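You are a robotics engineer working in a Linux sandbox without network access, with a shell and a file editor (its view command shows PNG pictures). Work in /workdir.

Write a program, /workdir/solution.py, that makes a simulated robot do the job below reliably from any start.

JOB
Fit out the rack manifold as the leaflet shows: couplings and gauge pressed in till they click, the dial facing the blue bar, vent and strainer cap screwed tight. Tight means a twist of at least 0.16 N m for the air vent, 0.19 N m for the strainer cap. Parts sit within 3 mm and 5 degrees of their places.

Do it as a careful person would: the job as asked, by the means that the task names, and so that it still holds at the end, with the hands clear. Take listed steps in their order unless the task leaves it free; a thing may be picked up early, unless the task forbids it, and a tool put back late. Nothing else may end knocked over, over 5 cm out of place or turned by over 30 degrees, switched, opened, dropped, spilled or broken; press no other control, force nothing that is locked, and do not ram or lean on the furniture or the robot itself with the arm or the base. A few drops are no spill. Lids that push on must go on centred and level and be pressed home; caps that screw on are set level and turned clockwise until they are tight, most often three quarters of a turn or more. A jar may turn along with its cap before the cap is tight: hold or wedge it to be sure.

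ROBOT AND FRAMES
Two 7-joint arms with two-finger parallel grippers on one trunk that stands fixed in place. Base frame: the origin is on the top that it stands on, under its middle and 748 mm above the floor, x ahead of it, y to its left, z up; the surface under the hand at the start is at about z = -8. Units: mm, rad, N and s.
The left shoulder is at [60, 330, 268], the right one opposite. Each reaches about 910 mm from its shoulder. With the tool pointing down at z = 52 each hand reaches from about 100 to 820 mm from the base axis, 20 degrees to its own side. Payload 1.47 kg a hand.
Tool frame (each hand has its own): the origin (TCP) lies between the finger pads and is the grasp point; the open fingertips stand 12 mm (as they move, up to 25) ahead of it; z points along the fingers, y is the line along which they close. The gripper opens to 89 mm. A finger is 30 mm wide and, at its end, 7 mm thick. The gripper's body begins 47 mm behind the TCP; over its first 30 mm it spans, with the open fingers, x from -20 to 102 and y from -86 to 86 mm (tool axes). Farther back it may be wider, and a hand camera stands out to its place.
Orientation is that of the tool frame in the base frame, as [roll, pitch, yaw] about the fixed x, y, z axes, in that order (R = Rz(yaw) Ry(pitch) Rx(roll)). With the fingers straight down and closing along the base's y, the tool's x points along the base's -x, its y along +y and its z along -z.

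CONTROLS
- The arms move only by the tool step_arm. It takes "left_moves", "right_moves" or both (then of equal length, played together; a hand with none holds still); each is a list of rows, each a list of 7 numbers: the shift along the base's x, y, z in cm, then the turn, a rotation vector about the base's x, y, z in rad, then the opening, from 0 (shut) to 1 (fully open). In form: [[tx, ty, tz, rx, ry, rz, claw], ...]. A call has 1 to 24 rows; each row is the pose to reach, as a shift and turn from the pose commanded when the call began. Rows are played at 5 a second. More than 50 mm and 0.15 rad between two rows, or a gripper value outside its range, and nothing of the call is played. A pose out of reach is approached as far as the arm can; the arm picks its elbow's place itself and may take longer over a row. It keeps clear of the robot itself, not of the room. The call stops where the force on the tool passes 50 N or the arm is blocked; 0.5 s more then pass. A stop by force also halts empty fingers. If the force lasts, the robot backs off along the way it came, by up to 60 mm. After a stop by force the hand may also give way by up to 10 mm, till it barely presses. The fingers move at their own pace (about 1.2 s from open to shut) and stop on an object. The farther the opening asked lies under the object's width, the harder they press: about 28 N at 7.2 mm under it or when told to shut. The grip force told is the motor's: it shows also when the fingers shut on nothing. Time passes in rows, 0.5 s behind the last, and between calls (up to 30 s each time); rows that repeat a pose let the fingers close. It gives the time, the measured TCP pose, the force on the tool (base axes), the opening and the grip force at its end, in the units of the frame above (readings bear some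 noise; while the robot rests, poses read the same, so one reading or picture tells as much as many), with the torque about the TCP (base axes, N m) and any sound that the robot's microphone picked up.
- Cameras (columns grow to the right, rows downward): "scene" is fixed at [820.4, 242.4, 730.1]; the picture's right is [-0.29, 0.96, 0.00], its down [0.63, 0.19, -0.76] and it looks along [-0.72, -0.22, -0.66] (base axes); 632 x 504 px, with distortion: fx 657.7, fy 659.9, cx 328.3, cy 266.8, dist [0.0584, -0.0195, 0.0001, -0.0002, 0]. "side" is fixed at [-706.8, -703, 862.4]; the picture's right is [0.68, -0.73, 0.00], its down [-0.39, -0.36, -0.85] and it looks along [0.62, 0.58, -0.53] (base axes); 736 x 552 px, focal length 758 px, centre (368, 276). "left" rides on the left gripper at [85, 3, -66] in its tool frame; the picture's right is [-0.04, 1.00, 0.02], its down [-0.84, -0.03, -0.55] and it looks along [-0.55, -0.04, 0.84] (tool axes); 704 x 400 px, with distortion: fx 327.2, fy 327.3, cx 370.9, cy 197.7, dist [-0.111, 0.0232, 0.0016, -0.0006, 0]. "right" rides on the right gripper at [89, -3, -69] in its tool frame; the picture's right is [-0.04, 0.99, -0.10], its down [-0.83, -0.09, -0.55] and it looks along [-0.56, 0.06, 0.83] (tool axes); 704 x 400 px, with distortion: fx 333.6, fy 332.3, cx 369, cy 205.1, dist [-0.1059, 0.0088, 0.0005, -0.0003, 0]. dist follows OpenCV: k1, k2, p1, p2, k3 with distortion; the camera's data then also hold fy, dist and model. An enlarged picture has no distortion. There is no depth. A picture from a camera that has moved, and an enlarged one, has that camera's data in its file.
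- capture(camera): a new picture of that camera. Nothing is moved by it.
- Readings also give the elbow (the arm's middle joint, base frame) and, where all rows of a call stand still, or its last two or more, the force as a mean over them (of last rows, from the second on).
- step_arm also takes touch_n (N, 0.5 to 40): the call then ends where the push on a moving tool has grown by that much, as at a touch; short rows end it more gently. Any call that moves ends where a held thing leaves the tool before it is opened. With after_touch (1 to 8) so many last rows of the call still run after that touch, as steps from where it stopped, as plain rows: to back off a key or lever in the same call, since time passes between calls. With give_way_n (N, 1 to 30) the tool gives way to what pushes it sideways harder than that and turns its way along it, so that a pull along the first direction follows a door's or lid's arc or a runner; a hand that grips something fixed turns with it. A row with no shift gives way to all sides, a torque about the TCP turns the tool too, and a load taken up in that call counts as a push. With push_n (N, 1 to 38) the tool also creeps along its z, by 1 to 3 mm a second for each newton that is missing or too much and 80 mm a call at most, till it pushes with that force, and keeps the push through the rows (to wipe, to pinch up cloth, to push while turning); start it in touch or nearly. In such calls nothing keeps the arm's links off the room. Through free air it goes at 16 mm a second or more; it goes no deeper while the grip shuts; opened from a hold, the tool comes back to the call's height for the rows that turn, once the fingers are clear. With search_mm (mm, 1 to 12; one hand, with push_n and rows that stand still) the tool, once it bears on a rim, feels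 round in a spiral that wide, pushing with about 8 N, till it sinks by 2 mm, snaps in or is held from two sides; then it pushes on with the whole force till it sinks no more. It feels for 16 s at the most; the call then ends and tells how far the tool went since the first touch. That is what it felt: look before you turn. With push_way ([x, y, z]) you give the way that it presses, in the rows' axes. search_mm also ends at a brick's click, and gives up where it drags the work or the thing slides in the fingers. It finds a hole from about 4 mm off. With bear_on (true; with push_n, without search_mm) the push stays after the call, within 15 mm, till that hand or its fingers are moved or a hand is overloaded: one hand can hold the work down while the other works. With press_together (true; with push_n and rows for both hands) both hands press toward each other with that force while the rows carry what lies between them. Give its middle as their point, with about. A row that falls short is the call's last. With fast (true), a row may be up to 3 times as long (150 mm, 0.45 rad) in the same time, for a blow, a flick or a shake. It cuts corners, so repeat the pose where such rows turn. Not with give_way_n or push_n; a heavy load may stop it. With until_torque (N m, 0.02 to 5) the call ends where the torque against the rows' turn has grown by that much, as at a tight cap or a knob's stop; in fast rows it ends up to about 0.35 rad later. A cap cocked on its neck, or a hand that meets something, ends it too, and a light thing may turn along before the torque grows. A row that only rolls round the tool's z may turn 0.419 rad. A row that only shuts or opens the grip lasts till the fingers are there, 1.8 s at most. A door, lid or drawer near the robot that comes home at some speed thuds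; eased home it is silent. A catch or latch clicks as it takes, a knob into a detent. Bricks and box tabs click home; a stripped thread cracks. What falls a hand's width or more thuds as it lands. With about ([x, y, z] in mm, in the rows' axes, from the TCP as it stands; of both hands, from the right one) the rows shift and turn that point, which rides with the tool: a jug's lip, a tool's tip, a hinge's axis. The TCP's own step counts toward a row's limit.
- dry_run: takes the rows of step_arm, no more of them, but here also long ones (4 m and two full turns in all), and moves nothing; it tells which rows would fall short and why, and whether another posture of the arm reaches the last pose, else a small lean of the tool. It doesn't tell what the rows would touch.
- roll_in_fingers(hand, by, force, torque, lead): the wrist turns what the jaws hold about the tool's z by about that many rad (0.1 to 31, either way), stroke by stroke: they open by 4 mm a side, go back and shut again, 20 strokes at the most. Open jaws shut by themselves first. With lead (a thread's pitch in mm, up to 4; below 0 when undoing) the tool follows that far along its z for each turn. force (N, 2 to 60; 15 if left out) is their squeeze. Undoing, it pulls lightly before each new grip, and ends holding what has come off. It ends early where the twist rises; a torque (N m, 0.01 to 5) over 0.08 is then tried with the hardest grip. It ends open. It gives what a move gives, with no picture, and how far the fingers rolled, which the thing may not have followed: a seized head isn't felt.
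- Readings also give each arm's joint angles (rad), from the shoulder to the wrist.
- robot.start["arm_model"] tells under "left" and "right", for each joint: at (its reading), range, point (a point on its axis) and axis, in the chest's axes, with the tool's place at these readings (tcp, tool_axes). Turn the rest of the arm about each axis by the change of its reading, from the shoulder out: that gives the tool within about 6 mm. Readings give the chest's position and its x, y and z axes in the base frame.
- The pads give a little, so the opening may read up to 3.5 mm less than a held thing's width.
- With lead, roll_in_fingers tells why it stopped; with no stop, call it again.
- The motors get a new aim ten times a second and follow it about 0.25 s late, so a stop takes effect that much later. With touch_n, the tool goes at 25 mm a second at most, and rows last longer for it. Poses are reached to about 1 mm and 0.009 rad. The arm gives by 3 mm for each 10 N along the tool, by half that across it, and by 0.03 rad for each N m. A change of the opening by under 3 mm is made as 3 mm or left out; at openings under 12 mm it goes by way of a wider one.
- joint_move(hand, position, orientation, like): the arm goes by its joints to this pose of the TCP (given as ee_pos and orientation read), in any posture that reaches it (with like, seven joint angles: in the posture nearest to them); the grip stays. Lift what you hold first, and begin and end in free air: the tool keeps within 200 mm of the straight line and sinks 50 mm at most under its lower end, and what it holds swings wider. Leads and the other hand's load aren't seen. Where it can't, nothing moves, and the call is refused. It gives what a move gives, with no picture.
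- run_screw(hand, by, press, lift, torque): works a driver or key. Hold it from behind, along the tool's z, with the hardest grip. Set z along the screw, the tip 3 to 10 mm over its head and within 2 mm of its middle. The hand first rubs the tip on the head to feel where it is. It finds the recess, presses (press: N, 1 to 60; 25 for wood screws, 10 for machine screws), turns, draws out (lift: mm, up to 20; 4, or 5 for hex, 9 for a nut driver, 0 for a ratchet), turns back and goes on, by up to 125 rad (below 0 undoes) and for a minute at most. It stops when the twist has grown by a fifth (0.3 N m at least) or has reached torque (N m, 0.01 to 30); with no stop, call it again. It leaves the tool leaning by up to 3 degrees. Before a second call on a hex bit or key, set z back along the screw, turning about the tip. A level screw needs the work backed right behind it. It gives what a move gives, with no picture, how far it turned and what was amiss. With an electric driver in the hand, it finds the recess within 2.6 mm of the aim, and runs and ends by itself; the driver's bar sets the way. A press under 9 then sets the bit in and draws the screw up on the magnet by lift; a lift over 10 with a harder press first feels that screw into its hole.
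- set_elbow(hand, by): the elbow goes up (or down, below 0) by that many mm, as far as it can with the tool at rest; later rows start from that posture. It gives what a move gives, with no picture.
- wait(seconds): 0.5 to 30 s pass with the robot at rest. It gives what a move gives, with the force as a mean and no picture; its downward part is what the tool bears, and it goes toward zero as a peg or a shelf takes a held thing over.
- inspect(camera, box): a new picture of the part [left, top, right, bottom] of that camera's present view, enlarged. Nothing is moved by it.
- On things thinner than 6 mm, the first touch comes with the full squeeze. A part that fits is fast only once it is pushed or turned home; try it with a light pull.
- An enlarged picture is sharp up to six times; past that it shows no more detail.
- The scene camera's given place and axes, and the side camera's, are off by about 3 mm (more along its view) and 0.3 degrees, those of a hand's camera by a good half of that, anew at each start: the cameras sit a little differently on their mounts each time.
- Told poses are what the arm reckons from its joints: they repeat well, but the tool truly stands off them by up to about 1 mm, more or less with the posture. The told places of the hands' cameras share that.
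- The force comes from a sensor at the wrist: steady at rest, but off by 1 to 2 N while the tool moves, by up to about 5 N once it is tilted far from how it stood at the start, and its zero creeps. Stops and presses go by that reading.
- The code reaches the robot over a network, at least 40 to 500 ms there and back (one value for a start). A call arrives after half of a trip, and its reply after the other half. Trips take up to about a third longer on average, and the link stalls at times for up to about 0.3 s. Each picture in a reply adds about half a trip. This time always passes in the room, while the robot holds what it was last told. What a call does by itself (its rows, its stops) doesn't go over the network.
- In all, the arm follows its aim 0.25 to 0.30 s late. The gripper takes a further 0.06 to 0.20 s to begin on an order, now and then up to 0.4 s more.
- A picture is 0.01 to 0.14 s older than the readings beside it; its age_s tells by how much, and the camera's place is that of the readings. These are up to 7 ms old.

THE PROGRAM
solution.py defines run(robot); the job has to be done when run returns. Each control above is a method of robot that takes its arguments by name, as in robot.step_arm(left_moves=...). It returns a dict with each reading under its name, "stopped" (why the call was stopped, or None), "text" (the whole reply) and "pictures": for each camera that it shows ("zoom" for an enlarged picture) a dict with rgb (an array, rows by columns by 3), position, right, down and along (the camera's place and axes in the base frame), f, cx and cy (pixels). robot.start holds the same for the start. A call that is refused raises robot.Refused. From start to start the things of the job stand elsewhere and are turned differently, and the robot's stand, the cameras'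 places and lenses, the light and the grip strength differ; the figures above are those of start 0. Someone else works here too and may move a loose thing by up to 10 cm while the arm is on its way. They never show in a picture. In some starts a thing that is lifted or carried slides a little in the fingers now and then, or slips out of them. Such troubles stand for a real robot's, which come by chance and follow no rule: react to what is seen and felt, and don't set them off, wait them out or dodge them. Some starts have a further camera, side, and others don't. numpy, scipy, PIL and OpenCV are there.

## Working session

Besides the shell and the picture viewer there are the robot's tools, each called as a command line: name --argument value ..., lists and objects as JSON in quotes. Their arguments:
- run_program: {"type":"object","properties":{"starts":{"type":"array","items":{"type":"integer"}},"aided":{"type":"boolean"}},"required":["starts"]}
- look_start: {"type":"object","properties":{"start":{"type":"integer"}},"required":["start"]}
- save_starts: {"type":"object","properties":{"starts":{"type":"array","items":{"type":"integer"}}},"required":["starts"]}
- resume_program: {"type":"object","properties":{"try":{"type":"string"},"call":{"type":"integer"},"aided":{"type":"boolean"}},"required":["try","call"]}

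Start 0 reads:
time: 0.0
left_ee_pos: [350.2, 175.6, 366.0]
left_orientation: [-3.142, 0.002, -3.141]
left_force: [0.0, 0.0, 0.0]
left_ft_torque: [0.0, 0.0, 0.0]
left_width: 88.7
left_gripper_force: 0.0
left_joint angles: [0.895, -0.525, -0.291, 2.108, -0.145, 1.539, -2.496]
left_elbow: [7.0, 419.9, 547.1]
right_ee_pos: [359.8, -154.2, 322.1]
right_orientation: [-3.141, 0.0, 3.141]
right_force: [0.0, 0.0, 0.0]
right_ft_torque: [0.0, 0.0, 0.0]
right_width: 88.7
right_gripper_force: 0.1
right_joint angles: [1.023, -0.49, -0.384, 2.196, -0.18, 1.407, -2.433]
right_elbow: [26.9, -420.9, 548.9]
chest position: [0.1, 0.3, 268.2]
chest axes: [[1.0, 0.0, 0.0], [0.0, 1.0, 0.0], [0.0, 0.0, 1.0]]
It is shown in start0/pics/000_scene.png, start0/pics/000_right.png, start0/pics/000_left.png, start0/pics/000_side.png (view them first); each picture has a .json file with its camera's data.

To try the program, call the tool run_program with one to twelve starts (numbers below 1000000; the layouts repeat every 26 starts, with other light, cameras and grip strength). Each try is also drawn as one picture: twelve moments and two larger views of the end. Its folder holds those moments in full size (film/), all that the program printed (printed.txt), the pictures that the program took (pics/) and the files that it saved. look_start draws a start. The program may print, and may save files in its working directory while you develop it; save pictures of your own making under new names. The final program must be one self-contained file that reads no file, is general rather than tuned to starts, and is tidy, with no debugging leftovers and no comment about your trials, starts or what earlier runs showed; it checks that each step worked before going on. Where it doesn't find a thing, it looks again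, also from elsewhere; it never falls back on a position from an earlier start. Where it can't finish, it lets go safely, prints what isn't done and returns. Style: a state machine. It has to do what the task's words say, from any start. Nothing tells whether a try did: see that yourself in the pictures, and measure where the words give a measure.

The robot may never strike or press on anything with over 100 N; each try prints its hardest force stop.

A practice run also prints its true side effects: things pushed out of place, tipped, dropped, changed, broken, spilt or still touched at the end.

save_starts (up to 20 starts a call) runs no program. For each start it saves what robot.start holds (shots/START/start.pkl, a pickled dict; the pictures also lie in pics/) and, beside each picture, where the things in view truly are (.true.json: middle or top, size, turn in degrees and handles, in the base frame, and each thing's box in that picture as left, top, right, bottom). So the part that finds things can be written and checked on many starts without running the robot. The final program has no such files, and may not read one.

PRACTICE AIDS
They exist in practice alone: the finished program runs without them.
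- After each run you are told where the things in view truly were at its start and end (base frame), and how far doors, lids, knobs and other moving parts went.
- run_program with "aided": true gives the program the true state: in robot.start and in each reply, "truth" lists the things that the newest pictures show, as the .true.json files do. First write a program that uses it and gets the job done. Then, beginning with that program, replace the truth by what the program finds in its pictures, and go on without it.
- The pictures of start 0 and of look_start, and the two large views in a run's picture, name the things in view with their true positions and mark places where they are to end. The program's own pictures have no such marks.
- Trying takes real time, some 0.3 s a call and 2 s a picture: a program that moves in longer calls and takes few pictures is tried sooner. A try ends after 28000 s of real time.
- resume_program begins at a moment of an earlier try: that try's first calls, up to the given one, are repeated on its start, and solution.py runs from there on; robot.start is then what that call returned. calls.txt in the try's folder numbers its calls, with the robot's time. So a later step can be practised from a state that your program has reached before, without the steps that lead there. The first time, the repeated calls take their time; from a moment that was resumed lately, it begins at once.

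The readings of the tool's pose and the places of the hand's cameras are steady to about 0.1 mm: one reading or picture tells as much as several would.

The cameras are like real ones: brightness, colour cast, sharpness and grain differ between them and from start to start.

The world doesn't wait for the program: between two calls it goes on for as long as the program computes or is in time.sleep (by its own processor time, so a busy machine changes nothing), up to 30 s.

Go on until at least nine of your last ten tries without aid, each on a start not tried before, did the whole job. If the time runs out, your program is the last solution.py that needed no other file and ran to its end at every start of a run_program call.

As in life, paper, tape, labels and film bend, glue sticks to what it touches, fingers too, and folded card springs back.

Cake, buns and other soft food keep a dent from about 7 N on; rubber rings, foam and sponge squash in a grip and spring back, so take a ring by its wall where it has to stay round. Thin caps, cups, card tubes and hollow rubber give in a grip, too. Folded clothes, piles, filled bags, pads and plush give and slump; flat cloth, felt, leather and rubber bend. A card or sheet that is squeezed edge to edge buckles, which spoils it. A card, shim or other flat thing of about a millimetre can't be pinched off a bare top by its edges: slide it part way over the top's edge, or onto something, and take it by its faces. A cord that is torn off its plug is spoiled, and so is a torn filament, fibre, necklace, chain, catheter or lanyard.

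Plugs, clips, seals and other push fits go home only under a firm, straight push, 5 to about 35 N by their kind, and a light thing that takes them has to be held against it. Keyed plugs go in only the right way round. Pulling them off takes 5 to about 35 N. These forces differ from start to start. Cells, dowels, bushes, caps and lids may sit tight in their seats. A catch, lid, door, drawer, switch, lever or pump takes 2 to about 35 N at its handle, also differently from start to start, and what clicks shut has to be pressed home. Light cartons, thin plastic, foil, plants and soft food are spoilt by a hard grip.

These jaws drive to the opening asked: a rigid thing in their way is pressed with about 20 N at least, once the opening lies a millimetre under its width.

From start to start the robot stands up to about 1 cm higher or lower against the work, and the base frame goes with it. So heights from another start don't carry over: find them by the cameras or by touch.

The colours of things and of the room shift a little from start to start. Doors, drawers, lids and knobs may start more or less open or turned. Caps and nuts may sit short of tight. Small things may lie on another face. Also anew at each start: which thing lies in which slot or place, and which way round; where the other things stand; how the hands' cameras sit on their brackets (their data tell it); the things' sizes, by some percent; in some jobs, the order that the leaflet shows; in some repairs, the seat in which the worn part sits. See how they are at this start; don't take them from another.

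```bash
cd /workdir && ls -laR . | head -50 && cat start0/pics/*.json; nproc; free -g; python3 -V
```

```text
.:
total 16
drwxr-xr-x  4 agent agent 4096 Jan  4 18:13 .
drwxr-xr-x 22 root  root  4096 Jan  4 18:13 ..
drwxr-xr-x  2 agent agent 4096 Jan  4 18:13 pics
drwxr-xr-x  3 agent agent 4096 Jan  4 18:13 start0

./pics:
total 8
drwxr-xr-x 2 agent agent 4096 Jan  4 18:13 .
drwxr-xr-x 4 agent agent 4096 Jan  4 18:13 ..

./start0:
total 12
drwxr-xr-x 3 agent agent 4096 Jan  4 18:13 .
drwxr-xr-x 4 agent agent 4096 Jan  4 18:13 ..
drwxr-xr-x 2 agent agent 4096 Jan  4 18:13 pics

./start0/pics:
total 1780
drwxr-xr-x 2 agent agent   4096 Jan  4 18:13 .
drwxr-xr-x 3 agent agent   4096 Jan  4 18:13 ..
-rw-r--r-- 1 agent agent    273 Jan  1  1970 000_left.json
-rw-r--r-- 1 agent agent 382871 Jan  1  1970 000_left.png
-rw-r--r-- 1 agent agent    274 Jan  1  1970 000_right.json
-rw-r--r-- 1 agent agent 370518 Jan  1  1970 000_right.png
-rw-r--r-- 1 agent agent    274 Jan  1  1970 000_scene.json
-rw-r--r-- 1 agent agent 452147 Jan  1  1970 000_scene.png
-rw-r--r-- 1 agent agent    194 Jan  1  1970 000_side.json
-rw-r--r-- 1 agent agent 584201 Jan  1  1970 000_side.png
{"position": [265.4, 178.5, 431.9], "right": [0.0457, 0.9988, -0.0202], "down": [0.8336, -0.027, 0.5517], "along": [0.5505, -0.042, -0.8338], "f": 327.2, "cx": 370.9, "cy": 197.7, "fy": 327.3, "dist": [-0.111, 0.0232, 0.0016, -0.0006, 0], "model": "radial", "age_s": 0.036}{"position": [271.2, -157.9, 390.3], "right": [0.0385, 0.9946, 0.096], "down": [0.8273, -0.0856, 0.5552], "along": [0.5604, 0.0581, -0.8262], "f": 333.6, "cx": 369.0, "cy": 205.1, "fy": 332.3, "dist": [-0.1059, 0.0088, 0.0005, -0.0003, 0], "model": "radial", "age_s": 0.044}{"position": [820.4, 242.4, 730.1], "right": [-0.2877, 0.9577, 0.0], "down":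 [0.6275, 0.1885, -0.7555], "along": [-0.7235, -0.2174, -0.6552], "f": 657.7, "cx": 328.3, "cy": 266.8, "fy": 659.9, "dist": [0.0584, -0.0195, 0.0001, -0.0002, 0], "model": "radial", "age_s": 0.062}{"position": [-706.8, -703.0, 862.4], "right": [0.6802, -0.733, 0.0], "down": [-0.388, -0.3601, -0.8484], "along": [0.6219, 0.5771, -0.5294], "f": 758.3, "cx": 368.0, "cy": 276.0, "age_s": 0.08}2
               total        used        free      shared  buff/cache   available
Mem:               3           0           3           0           0           3
Swap:              0           0           0
Python 3.13.15
```

View /workdir/start0/pics/000_scene.png

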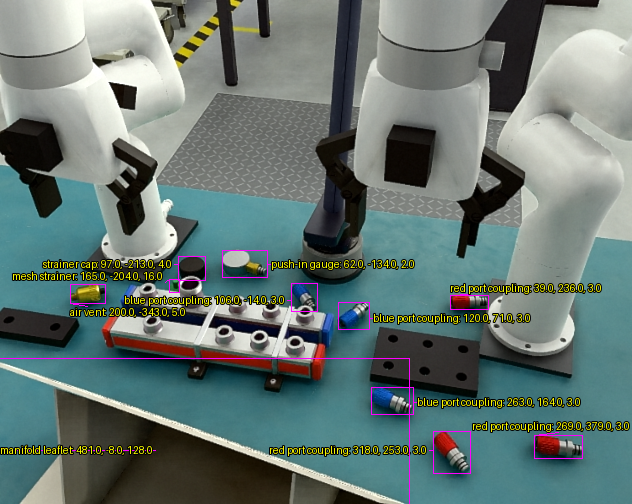

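View /workdir/start0/pics/000_right.png

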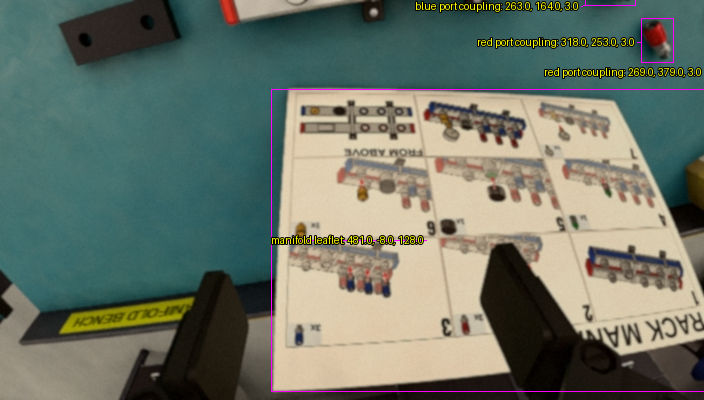

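View /workdir/start0/pics/000_left.png

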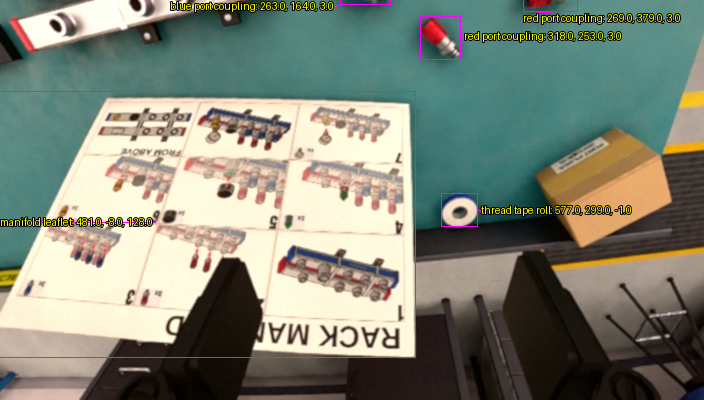

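View /workdir/start0/pics/000_side.png

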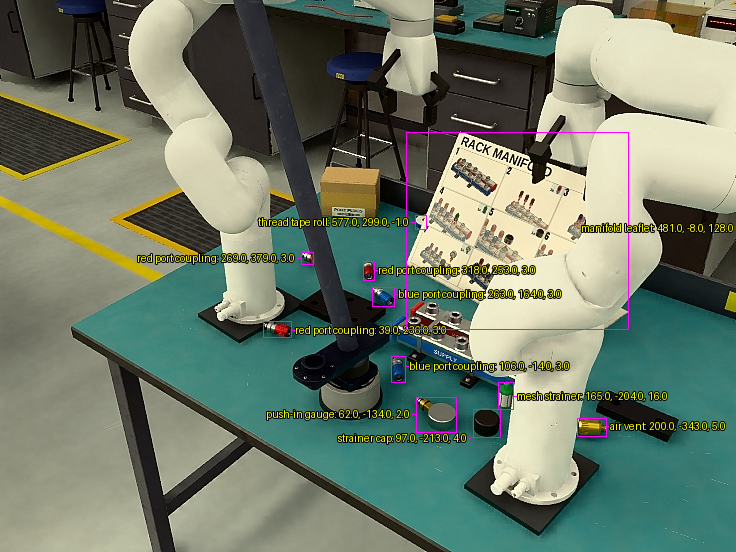

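save_starts --starts '[0,1,2,3,4,5,6,7,8,9,10,11,12]'

```text
shots/0: start.pkl, pics/000_scene.true.json, pics/000_right.true.json, pics/000_left.true.json, pics/000_side.true.json
shots/1: start.pkl, pics/000_scene.true.json, pics/000_right.true.json, pics/000_left.true.json, pics/000_side.true.json
shots/2: start.pkl, pics/000_scene.true.json, pics/000_right.true.json, pics/000_left.true.json, pics/000_side.true.json
shots/3: start.pkl, pics/000_scene.true.json, pics/000_right.true.json, pics/000_left.true.json, pics/000_side.true.json
shots/4: start.pkl, pics/000_scene.true.json, pics/000_right.true.json, pics/000_left.true.json, pics/000_side.true.json
shots/5: start.pkl, pics/000_scene.true.json, pics/000_right.true.json, pics/000_left.true.json, pics/000_side.true.json
shots/6: start.pkl, pics/000_scene.true.json, pics/000_right.true.json, pics/000_left.true.json, pics/000_side.true.json
shots/7: start.pkl, pics/000_scene.true.json, pics/000_right.true.json, pics/000_left.true.json, pics/000_side.true.json
shots/8: start.pkl, pics/000_scene.true.json, pics/000_right.true.json, pics/000_left.true.json, pics/000_side.true.json
shots/9: start.pkl, pics/000_scene.true.json, pics/000_right.true.json, pics/000_left.true.json, pics/000_side.true.json
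shots/10: start.pkl, pics/000_scene.true.json, pics/000_right.true.json, pics/000_left.true.json, pics/000_side.true.json
shots/11: start.pkl, pics/000_scene.true.json, pics/000_right.true.json, pics/000_left.true.json, pics/000_side.true.json
shots/12: start.pkl, pics/000_scene.true.json, pics/000_right.true.json, pics/000_left.true.json, pics/000_side.true.json
```

save_starts --starts '[13,14,15,16,17,18,19,20,21,22,23,24,25]'

```text
shots/13: start.pkl, pics/000_scene.true.json, pics/000_right.true.json, pics/000_left.true.json, pics/000_side.true.json
shots/14: start.pkl, pics/000_scene.true.json, pics/000_right.true.json, pics/000_left.true.json, pics/000_side.true.json
shots/15: start.pkl, pics/000_scene.true.json, pics/000_right.true.json, pics/000_left.true.json, pics/000_side.true.json
shots/16: start.pkl, pics/000_scene.true.json, pics/000_right.true.json, pics/000_left.true.json, pics/000_side.true.json
shots/17: start.pkl, pics/000_scene.true.json, pics/000_right.true.json, pics/000_left.true.json, pics/000_side.true.json
shots/18: start.pkl, pics/000_scene.true.json, pics/000_right.true.json, pics/000_left.true.json, pics/000_side.true.json
shots/19: start.pkl, pics/000_scene.true.json, pics/000_right.true.json, pics/000_left.true.json, pics/000_side.true.json
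shots/20: start.pkl, pics/000_scene.true.json, pics/000_right.true.json, pics/000_left.true.json, pics/000_side.true.json
shots/21: start.pkl, pics/000_scene.true.json, pics/000_right.true.json, pics/000_left.true.json, pics/000_side.true.json
shots/22: start.pkl, pics/000_scene.true.json, pics/000_right.true.json, pics/000_left.true.json, pics/000_side.true.json
shots/23: start.pkl, pics/000_scene.true.json, pics/000_right.true.json, pics/000_left.true.json, pics/000_side.true.json
shots/24: start.pkl, pics/000_scene.true.json, pics/000_right.true.json, pics/000_left.true.json, pics/000_side.true.json
shots/25: start.pkl, pics/000_scene.true.json, pics/000_right.true.json, pics/000_left.true.json, pics/000_side.true.json
```

```bash
cd /workdir && ls shots/0/pics; cat shots/0/pics/000_scene.true.json; echo; cat shots/0/pics/000_side.true.json; python3 -c "
import pickle
d=pickle.load(open('shots/0/start.pkl','rb'))
for k,v in d.items():
    if k!='pictures': print(k,v)
for c,p in d['pictures'].items():
    print(c,{k:(v if k!='rgb' else v.shape) for k,v in p.items()})
"; pip list 2>/dev/null
```

```text
000_left.json
000_left.png
000_left.true.json
000_right.json
000_right.png
000_right.true.json
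000_scene.json
000_scene.png
000_scene.true.json
000_side.json
000_side.png
000_side.true.json
{"time_s": 0.0, "things": [{"name": "mesh strainer", "centre": [165.0, -204.0, 16.0], "size": [23.0, 23.0, 48.0], "yaw": 114.0, "tilt": 0, "foot_top_z": [-8.0, 40.0], "box": [169, 279, 179, 292]}, {"name": "blue port coupling", "centre": [120.0, 71.0, 3.0], "size": [22.0, 22.0, 55.0], "yaw": 153.0, "tilt": 90, "foot_top_z": [-8.0, 14.0], "box": [338, 302, 369, 329]}, {"name": "blue port coupling", "centre": [263.0, 164.0, 3.0], "size": [22.0, 22.0, 55.0], "yaw": 79.0, "tilt": 90, "foot_top_z": [-8.0, 14.0], "box": [371, 387, 413, 414]}, {"name": "blue port coupling", "centre": [106.0, -14.0, 3.0], "size": [22.0, 22.0, 55.0], "yaw": 46.0, "tilt": 90, "foot_top_z": [-8.0, 14.0], "box": [291, 283, 317, 311]}, {"name": "red port coupling", "centre": [318.0, 253.0, 3.0], "size": [22.0, 22.0, 55.0], "yaw": 46.0, "tilt": 90, "foot_top_z": [-8.0, 14.0], "box": [433, 431, 470, 473]}, {"name": "red port coupling", "centre": [269.0, 379.0, 3.0], "size": [22.0, 22.0, 55.0], "yaw": 96.0, "tilt": 90, "foot_top_z": [-8.0, 14.0], "box": [534, 435, 582, 458]}, {"name": "red port coupling", "centre": [39.0, 236.0, 3.0], "size": [22.0, 22.0, 55.0], "yaw": 109.0, "tilt": 90, "foot_top_z": [-8.0, 14.0], "box": [450, 295, 488, 309]}, {"name": "strainer cap", "centre": [97.0, -213.0, 4.0], "size": [42.0, 42.0, 24.0], "yaw": -113.0, "tilt": 0, "foot_top_z": [-8.0, 16.0], "box": [178, 256, 205, 280]}, {"name": "air vent", "centre": [200.0, -343.0, 5.0], "size": [27.0, 27.0, 51.0], "yaw": -55.0, "tilt": 90, "foot_top_z": [-8.0, 18.0], "box": [70, 284, 105, 303]}, {"name": "push-in gauge", "centre": [62.0, -134.0, 2.0], "size": [45.0, 21.0, 78.0], "yaw": -7.0, "tilt": 90, "foot_top_z": [-8.0, 13.0], "box":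 [222, 250, 267, 277]}, {"name": "manifold leaflet", "centre": [481.0, -8.0, 128.0], "size": [431.0, 198.0, 272.0], "yaw": -95.0, "tilt": 0, "foot_top_z": [-8.0, 264.0], "box": [-11, 358, 409, 539]}, {"name": "thread tape roll", "centre": [577.0, 299.0, -1.0], "size": [54.0, 54.0, 15.0], "yaw": -106.0, "tilt": 0, "foot_top_z": [-8.0, 7.0]}]}
{"time_s": 0.0, "things": [{"name": "mesh strainer", "centre": [165.0, -204.0, 16.0], "size": [23.0, 23.0, 48.0], "yaw": 114.0, "tilt": 0, "foot_top_z": [-8.0, 40.0], "box": [498, 382, 513, 409]}, {"name": "blue port coupling", "centre": [120.0, 71.0, 3.0], "size": [22.0, 22.0, 55.0], "yaw": 153.0, "tilt": 90, "foot_top_z": [-8.0, 14.0]}, {"name": "blue port coupling", "centre": [263.0, 164.0, 3.0], "size": [22.0, 22.0, 55.0], "yaw": 79.0, "tilt": 90, "foot_top_z": [-8.0, 14.0], "box": [372, 287, 394, 306]}, {"name": "blue port coupling", "centre": [106.0, -14.0, 3.0], "size": [22.0, 22.0, 55.0], "yaw": 46.0, "tilt": 90, "foot_top_z": [-8.0, 14.0], "box": [391, 356, 405, 382]}, {"name": "red port coupling", "centre": [318.0, 253.0, 3.0], "size": [22.0, 22.0, 55.0], "yaw": 46.0, "tilt": 90, "foot_top_z": [-8.0, 14.0], "box": [363, 261, 374, 280]}, {"name": "red port coupling", "centre": [269.0, 379.0, 3.0], "size": [22.0, 22.0, 55.0], "yaw": 96.0, "tilt": 90, "foot_top_z": [-8.0, 14.0], "box": [301, 252, 313, 264]}, {"name": "red port coupling", "centre": [39.0, 236.0, 3.0], "size": [22.0, 22.0, 55.0], "yaw": 109.0, "tilt": 90, "foot_top_z": [-8.0, 14.0], "box": [263, 321, 291, 337]}, {"name": "strainer cap", "centre": [97.0, -213.0, 4.0], "size": [42.0, 42.0, 24.0], "yaw": -113.0, "tilt": 0, "foot_top_z": [-8.0, 16.0], "box": [473, 409, 500, 437]}, {"name": "air vent", "centre": [200.0, -343.0, 5.0], "size": [27.0, 27.0, 51.0], "yaw":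 -55.0, "tilt": 90, "foot_top_z": [-8.0, 18.0], "box": [577, 418, 606, 436]}, {"name": "push-in gauge", "centre": [62.0, -134.0, 2.0], "size": [45.0, 21.0, 78.0], "yaw": -7.0, "tilt": 90, "foot_top_z": [-8.0, 13.0], "box": [416, 397, 456, 432]}, {"name": "manifold leaflet", "centre": [481.0, -8.0, 128.0], "size": [431.0, 198.0, 272.0], "yaw": -95.0, "tilt": 0, "foot_top_z": [-8.0, 264.0], "box": [406, 132, 628, 329]}, {"name": "thread tape roll", "centre": [577.0, 299.0, -1.0], "size": [54.0, 54.0, 15.0], "yaw": -106.0, "tilt": 0, "foot_top_z": [-8.0, 7.0], "box": [415, 215, 426, 229]}]}stopped None
text time: 0.0
left_ee_pos: [350.2, 175.6, 366.0]
left_orientation: [-3.142, 0.002, -3.141]
left_force: [0.0, 0.0, 0.0]
left_ft_torque: [0.0, 0.0, 0.0]
left_width: 88.7
left_gripper_force: 0.0
left_joint angles: [0.895, -0.525, -0.291, 2.108, -0.145, 1.539, -2.496]
left_elbow: [7.0, 419.9, 547.1]
right_ee_pos: [359.8, -154.2, 322.1]
right_orientation: [-3.141, 0.0, 3.141]
right_force: [0.0, 0.0, 0.0]
right_ft_torque: [0.0, 0.0, 0.0]
right_width: 88.7
right_gripper_force: 0.1
right_joint angles: [1.023, -0.49, -0.384, 2.196, -0.18, 1.407, -2.433]
right_elbow: [26.9, -420.9, 548.9]
chest position: [0.1, 0.3, 268.2]
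chest axes: [[1.0, 0.0, 0.0], [0.0, 1.0, 0.0], [0.0, 0.0, 1.0]]
time 0.0
left_ee_pos [350.2, 175.6, 366.0]
left_orientation [-3.142, 0.002, -3.141]
left_force [0.0, 0.0, 0.0]
left_ft_torque [0.0, 0.0, 0.0]
left_width 88.7
left_gripper_force 0.0
left_joint angles [0.895, -0.525, -0.291, 2.108, -0.145, 1.539, -2.496]
left_elbow [7.0, 419.9, 547.1]
right_ee_pos [359.8, -154.2, 322.1]
right_orientation [-3.141, 0.0, 3.141]
right_force [0.0, 0.0, 0.0]
right_ft_torque [0.0, 0.0, 0.0]
right_width 88.7
right_gripper_force 0.1
right_joint angles [1.023, -0.49, -0.384, 2.196, -0.18, 1.407, -2.433]
right_elbow [26.9, -420.9, 548.9]
chest position [0.1, 0.3, 268.2]
chest axes [[1.0, 0.0, 0.0], [0.0, 1.0, 0.0], [0.0, 0.0, 1.0]]
arm_model {'left': {'at': [0.89483, -0.52447, -0.29147, 2.10818, -0.14504, 1.53903, -2.496], 'range': [[-3.05433, 3.05433], [-2.02458, 2.05949], [-3.05433, 3.05433], [-0.05236, 3.15905], [-3.05433, 3.05433], [-1.65806, 3.10669], [-3.05433, 3.05433]], 'point': [[60.0, 330.0, 0.0], [60.0, 330.0, 0.0], [-31.8, 444.5, 253.6], [7.2, 420.0, 278.8], [289.3, 221.6, 344.9], [289.3, 221.6, 344.9], [350.1, 175.8, 247.9]], 'axis': [[0.0, 0.0, -1.0], [0.7801, 0.6257, 0.0], [0.3134, -0.3907, -0.8655], [0.5916, 0.7933, -0.1439], [-0.7986, 0.6011, 0.031], [0.6014, 0.7989, 0.0005], [-0.001, 0.0001, 1.0]], 'slides': [False, False, False, False, False, False, False], 'tcp': [350.3, 175.8, 98.1], 'tool_axes': [[-1.0, -0.0004, -0.001], [-0.0004, 1.0, -0.0001], [0.001, -0.0001, -1.0]]}, 'right': {'at': [1.02206, -0.49026, -0.38432, 2.1965, -0.18012, 1.40691, -2.43281], 'range': [[-3.05433, 3.05433], [-2.02458, 2.05949], [-3.05433, 3.05433], [-0.05236, 3.15905], [-3.05433, 3.05433], [-1.65806, 3.10669], [-3.05433, 3.05433]], 'point': [[60.0, -330.0, 0.0], [60.0, -330.0, 0.0], [-12.0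, -447.7, 258.5], [27.2, -421.3, 281.4], [302.2, -203.8, 300.9], [302.2, -203.8, 300.9], [359.9, -154.3, 203.9]], 'axis': [[0.0, 0.0, 1.0], [-0.8532, 0.5216, 0.0], [-0.2456, -0.4017, 0.8822], [-0.6184, 0.7658, 0.1765], [0.7489, 0.6423, -0.1629], [-0.651, 0.759, -0.0001], [0.0002, 0.0, -1.0]], 'slides': [False, False, False, False, False, False, False], 'tcp': [359.9, -154.3, 54.1], 'tool_axes': [[-1.0, -0.0001, -0.0002], [-0.0001, 1.0, 0.0], [0.0002, 0.0, -1.0]]}}
scene {'position': array([820.4, 242.4, 730.1]), 'right': array([-0.2877,  0.9577,  0.    ]), 'down': array([ 0.6275,  0.1885, -0.7555]), 'along': array([-0.7235, -0.2174, -0.6552]), 'f': 657.7, 'cx': 328.3, 'cy': 266.8, 'fy': 659.9, 'dist': array([ 0.0584, -0.0195,  0.0001, -0.0002,  0.    ]), 'model': 'radial', 'age_s': 0.062, 'rgb': (504, 632, 3)}
right {'position': array([ 271.2, -157.9,  390.3]), 'right': array([0.0385, 0.9946, 0.096 ]), 'down': array([ 0.8273, -0.0856,  0.5552]), 'along': array([ 0.5604,  0.0581, -0.8262]), 'f': 333.6, 'cx': 369.0, 'cy': 205.1, 'fy': 332.3, 'dist': array([-0.1059,  0.0088,  0.0005, -0.0003,  0.    ]), 'model': 'radial', 'age_s': 0.044, 'rgb': (400, 704, 3)}
left {'position': array([265.4, 178.5, 431.9]), 'right': array([ 0.0457,  0.9988, -0.0202]), 'down': array([ 0.8336, -0.027 ,  0.5517]), 'along': array([ 0.5505, -0.042 , -0.8338]), 'f': 327.2, 'cx': 370.9, 'cy': 197.7, 'fy': 327.3, 'dist': array([-0.111 ,  0.0232,  0.0016, -0.0006,  0.    ]), 'model': 'radial', 'age_s': 0.036, 'rgb': (400, 704, 3)}
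side {'position': array([-706.8, -703. ,  862.4]), 'right': array([ 0.6802, -0.733 ,  0.    ]), 'down': array([-0.388 , -0.3601, -0.8484]), 'along': array([ 0.6219,  0.5771, -0.5294]), 'f': 758.3, 'cx': 368.0, 'cy': 276.0, 'age_s': 0.08, 'rgb': (552, 736, 3)}
```

```bash
cd /workdir && mkdir -p tools view && cat > tools/mont.py <<'E'
import sys
from PIL import Image, ImageDraw
def mont(files, out, cols, scale=1.0, crop=None, labels=None):
    ims=[Image.open(f).convert('RGB') if isinstance(f,str) else Image.fromarray(f) for f in files]
    if crop: ims=[i.crop(crop) for i in ims]
    ims=[i.resize((int(i.width*scale),int(i.height*scale)),Image.LANCZOS) for i in ims]
    w=max(i.width for i in ims);h=max(i.height for i in ims)
    rows=(len(ims)+cols-1)//cols
    M=Image.new('RGB',(w*cols,h*rows))
    d=ImageDraw.Draw(M)
    for k,i in enumerate(ims):
        M.paste(i,((k%cols)*w,(k//cols)*h))
        lab = labels[k] if labels else (files[k][-32:] if isinstance(files[k],str) else str(k))
        d.text(((k%cols)*w+3,(k//cols)*h+3),str(lab),fill=(255,255,0))
    M.save(out)
if __name__=='__main__':
    mont(sys.argv[4:],sys.argv[1],int(sys.argv[2]),float(sys.argv[3]))
E
python3 -c "
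import sys; sys.path.insert(0,'tools')
from mont import mont
mont([f'shots/{i}/pics/000_scene.png' for i in range(0,12)],'view/m1.png',3,1.0,crop=(0,150,632,504))
mont([f'shots/{i}/pics/000_scene.png' for i in range(12,24)],'view/m2.png',3,1.0,crop=(0,150,632,504))
import pickle
for i in range(26):
    d=pickle.load(open(f'shots/{i}/start.pkl','rb'))
    print(i,[(c,p['rgb'].shape[:2],p['f']) for c,p in d['pictures'].items()], d['pictures']['scene']['position'], d['left_ee_pos'],d['right_ee_pos'],d['chest position'])
"; python3 -c "import cv2,scipy,numpy; print(cv2.__version__,scipy.__version__,numpy.__version__)"; python3 -c "import matplotlib"; which gcc g++
```

```text
0 [('scene', (504, 632), 657.7), ('right', (400, 704), 333.6), ('left', (400, 704), 327.2), ('side', (552, 736), 758.3)] [820.4 242.4 730.1] [350.2, 175.6, 366.0] [359.8, -154.2, 322.1] [0.1, 0.3, 268.2]
1 [('scene', (504, 632), 595.6), ('right', (400, 704), 339.1), ('left', (400, 704), 330.6), ('side', (552, 736), 572.0)] [  524.  -1029.4   747.5] [389.4, -44.3, 332.2] [68.0, -730.7, 277.3] [-0.0, -0.0, 267.9]
2 [('scene', (504, 632), 503.0), ('right', (400, 704), 312.2), ('left', (400, 704), 351.3), ('side', (552, 736), 672.2)] [ 841.  -549.8  789.5] [388.8, -48.4, 314.2] [186.5, -710.1, 349.6] [0.1, -0.0, 267.9]
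3 [('scene', (504, 632), 500.7), ('right', (400, 704), 275.3), ('left', (400, 704), 360.5), ('side', (552, 736), 685.0)] [ 894.1 -501.   806.8] [462.5, -21.1, 324.5] [68.6, -730.9, 273.7] [0.2, -0.1, 268.1]
4 [('scene', (504, 632), 636.2), ('right', (400, 704), 338.1), ('left', (400, 704), 286.2), ('side', (552, 736), 758.3)] [ 684.  -573.4  956.1] [462.9, -4.8, 321.6] [332.3, -467.6, 284.7] [-0.0, 0.1, 268.1]
5 [('scene', (504, 632), 673.8), ('right', (400, 704), 324.7), ('left', (400, 704), 289.6), ('side', (552, 736), 758.3)] [956.8 380.1 997.7] [385.0, -72.4, 329.1] [68.7, -730.3, 345.4] [-0.1, -0.0, 267.9]
6 [('scene', (504, 632), 694.3), ('right', (400, 704), 327.9), ('left', (400, 704), 290.3), ('side', (552, 736), 614.9)] [1506.3  576.1 1408.2] [405.5, 222.7, 320.8] [373.1, -118.6, 324.2] [-0.1, -0.1, 267.9]
7 [('scene', (504, 632), 673.8), ('right', (400, 704), 316.2), ('left', (400, 704), 292.3), ('side', (552, 736), 758.3)] [ 336.7 -888.   697.7] [462.3, 18.3, 311.1] [436.5, -371.5, 317.0] [-0.0, 0.1, 268.0]
8 [('scene', (504, 632), 546.8), ('right', (400, 704), 268.5), ('left', (400, 704), 302.5), ('side', (552, 736), 758.3)] [ 608.5 -884.4  749.1] [385.1, -71.2, 319.5] [350.7, -390.8, 348.9] [0.2, -0.0, 268.1]
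9 [('scene', (504, 632), 646.6), ('right', (400, 704), 330.7), ('left', (400, 704), 314.8), ('side', (552, 736), 693.8)] [ 985.8 -730.1 1190.7] [388.9, -46.2, 338.2] [68.0, -730.2, 360.1] [0.0, 0.1, 268.1]
10 [('scene', (504, 632), 667.2), ('right', (400, 704), 318.3), ('left', (400, 704), 353.5), ('side', (552, 736), 555.5)] [1050.9  -37.  1212.4] [461.6, -33.4, 247.4] [385.8, -511.5, 332.7] [0.0, 0.0, 268.0]
11 [('scene', (504, 632), 687.4), ('right', (400, 704), 333.8), ('left', (400, 704), 321.7), ('side', (552, 736), 528.5)] [1289.1    7.8 1450.3] [388.7, -46.4, 332.3] [433.9, -490.4, 303.8] [0.0, -0.0, 268.0]
12 [('scene', (504, 632), 506.1), ('right', (400, 704), 369.3), ('left', (400, 704), 295.8), ('side', (552, 736), 476.4)] [ 902.3 -103.7  786.6] [461.7, 31.5, 364.9] [431.6, -438.5, 331.5] [-0.1, 0.1, 268.1]
13 [('scene', (504, 632), 694.3), ('right', (400, 704), 362.4), ('left', (400, 704), 334.1), ('side', (552, 736), 619.9)] [ 800.3 1597.  1181.3] [361.4, 528.9, 341.8] [384.1, 76.1, 347.9] [-0.1, 0.1, 267.9]
14 [('scene', (504, 632), 544.9), ('right', (400, 704), 257.3), ('left', (400, 704), 329.6), ('side', (552, 736), 758.3)] [970.   38.5 758.6] [462.8, -12.6, 340.4] [361.8, -552.0, 329.2] [-0.1, 0.1, 268.0]
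15 [('scene', (504, 632), 611.7), ('right', (400, 704), 303.7), ('left', (400, 704), 290.3), ('side', (552, 736), 567.3)] [-180.7  338.6  913.7] [388.8, 41.9, 280.2] [340.7, -313.2, 376.8] [0.1, -0.0, 268.0]
16 [('scene', (504, 632), 525.9), ('right', (400, 704), 292.3), ('left', (400, 704), 285.9), ('side', (552, 736), 685.6)] [  697.5 -1041.    762.3] [387.9, -51.9, 330.1] [388.7, -509.5, 304.1] [-0.0, 0.0, 267.9]
17 [('scene', (504, 632), 506.0), ('right', (400, 704), 310.7), ('left', (400, 704), 303.6), ('side', (552, 736), 758.3)] [ 786.7 -509.6  948.9] [462.4, -8.8, 340.9] [186.4, -709.9, 277.9] [0.1, 0.1, 268.1]
18 [('scene', (504, 632), 694.3), ('right', (400, 704), 287.6), ('left', (400, 704), 288.3), ('side', (552, 736), 758.3)] [ 500.  1375.4 1471.2] [382.7, 542.6, 376.5] [387.7, 51.7, 283.5] [0.0, -0.2, 268.1]
19 [('scene', (504, 632), 687.4), ('right', (400, 704), 337.3), ('left', (400, 704), 310.0), ('side', (552, 736), 758.3)] [ 490.1 1073.3  788.6] [414.9, 438.8, 350.6] [389.8, 39.8, 347.6] [0.1, -0.1, 268.0]
20 [('scene', (504, 632), 580.0), ('right', (400, 704), 301.2), ('left', (400, 704), 336.8), ('side', (552, 736), 632.8)] [830.2 982.5 696.1] [307.0, 437.4, 383.2] [389.2, 37.1, 361.2] [-0.1, -0.1, 268.1]
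21 [('scene', (504, 632), 615.4), ('right', (400, 704), 299.7), ('left', (400, 704), 310.4), ('side', (552, 736), 619.0)] [-372.7   25.2  780.1] [319.1, 36.4, 369.2] [432.3, -465.6, 308.8] [0.0, 0.0, 268.0]
22 [('scene', (504, 632), 496.3), ('right', (400, 704), 301.9), ('left', (400, 704), 313.2), ('side', (552, 736), 758.3)] [ 932.8 -161.7  710.4] [461.8, -32.7, 251.4] [186.4, -710.1, 357.8] [0.1, -0.0, 267.9]
23 [('scene', (504, 632), 673.8), ('right', (400, 704), 328.9), ('left', (400, 704), 352.6), ('side', (552, 736), 536.8)] [ 922.3  528.3 1050.6] [386.9, 62.8, 283.4] [461.7, -412.5, 281.2] [-0.1, -0.0, 268.1]
24 [('scene', (504, 632), 492.0), ('right', (400, 704), 272.7), ('left', (400, 704), 306.5), ('side', (552, 736), 758.3)] [-198.8  145.8  895.9] [392.0, -18.8, 374.0] [415.7, -443.7, 297.0] [-0.2, 0.0, 267.9]
25 [('scene', (504, 632), 512.9), ('right', (400, 704), 356.1), ('left', (400, 704), 311.0), ('side', (552, 736), 700.7)] [766.3 476.6 733.4] [462.8, 11.5, 368.2] [389.0, -348.2, 349.9] [0.0, 0.0, 268.1]
4.12.0 1.16.1 2.3.5Traceback (most recent call last):
  File "<string>", line 1, in <module>
    import matplotlib
ModuleNotFoundError: No module named 'matplotlib'
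which: no gcc in (/usr/local/sbin:/usr/local/bin:/usr/sbin:/usr/bin:/sbin:/bin)
which: no g++ in (/usr/local/sbin:/usr/local/bin:/usr/sbin:/usr/bin:/sbin:/bin)
```

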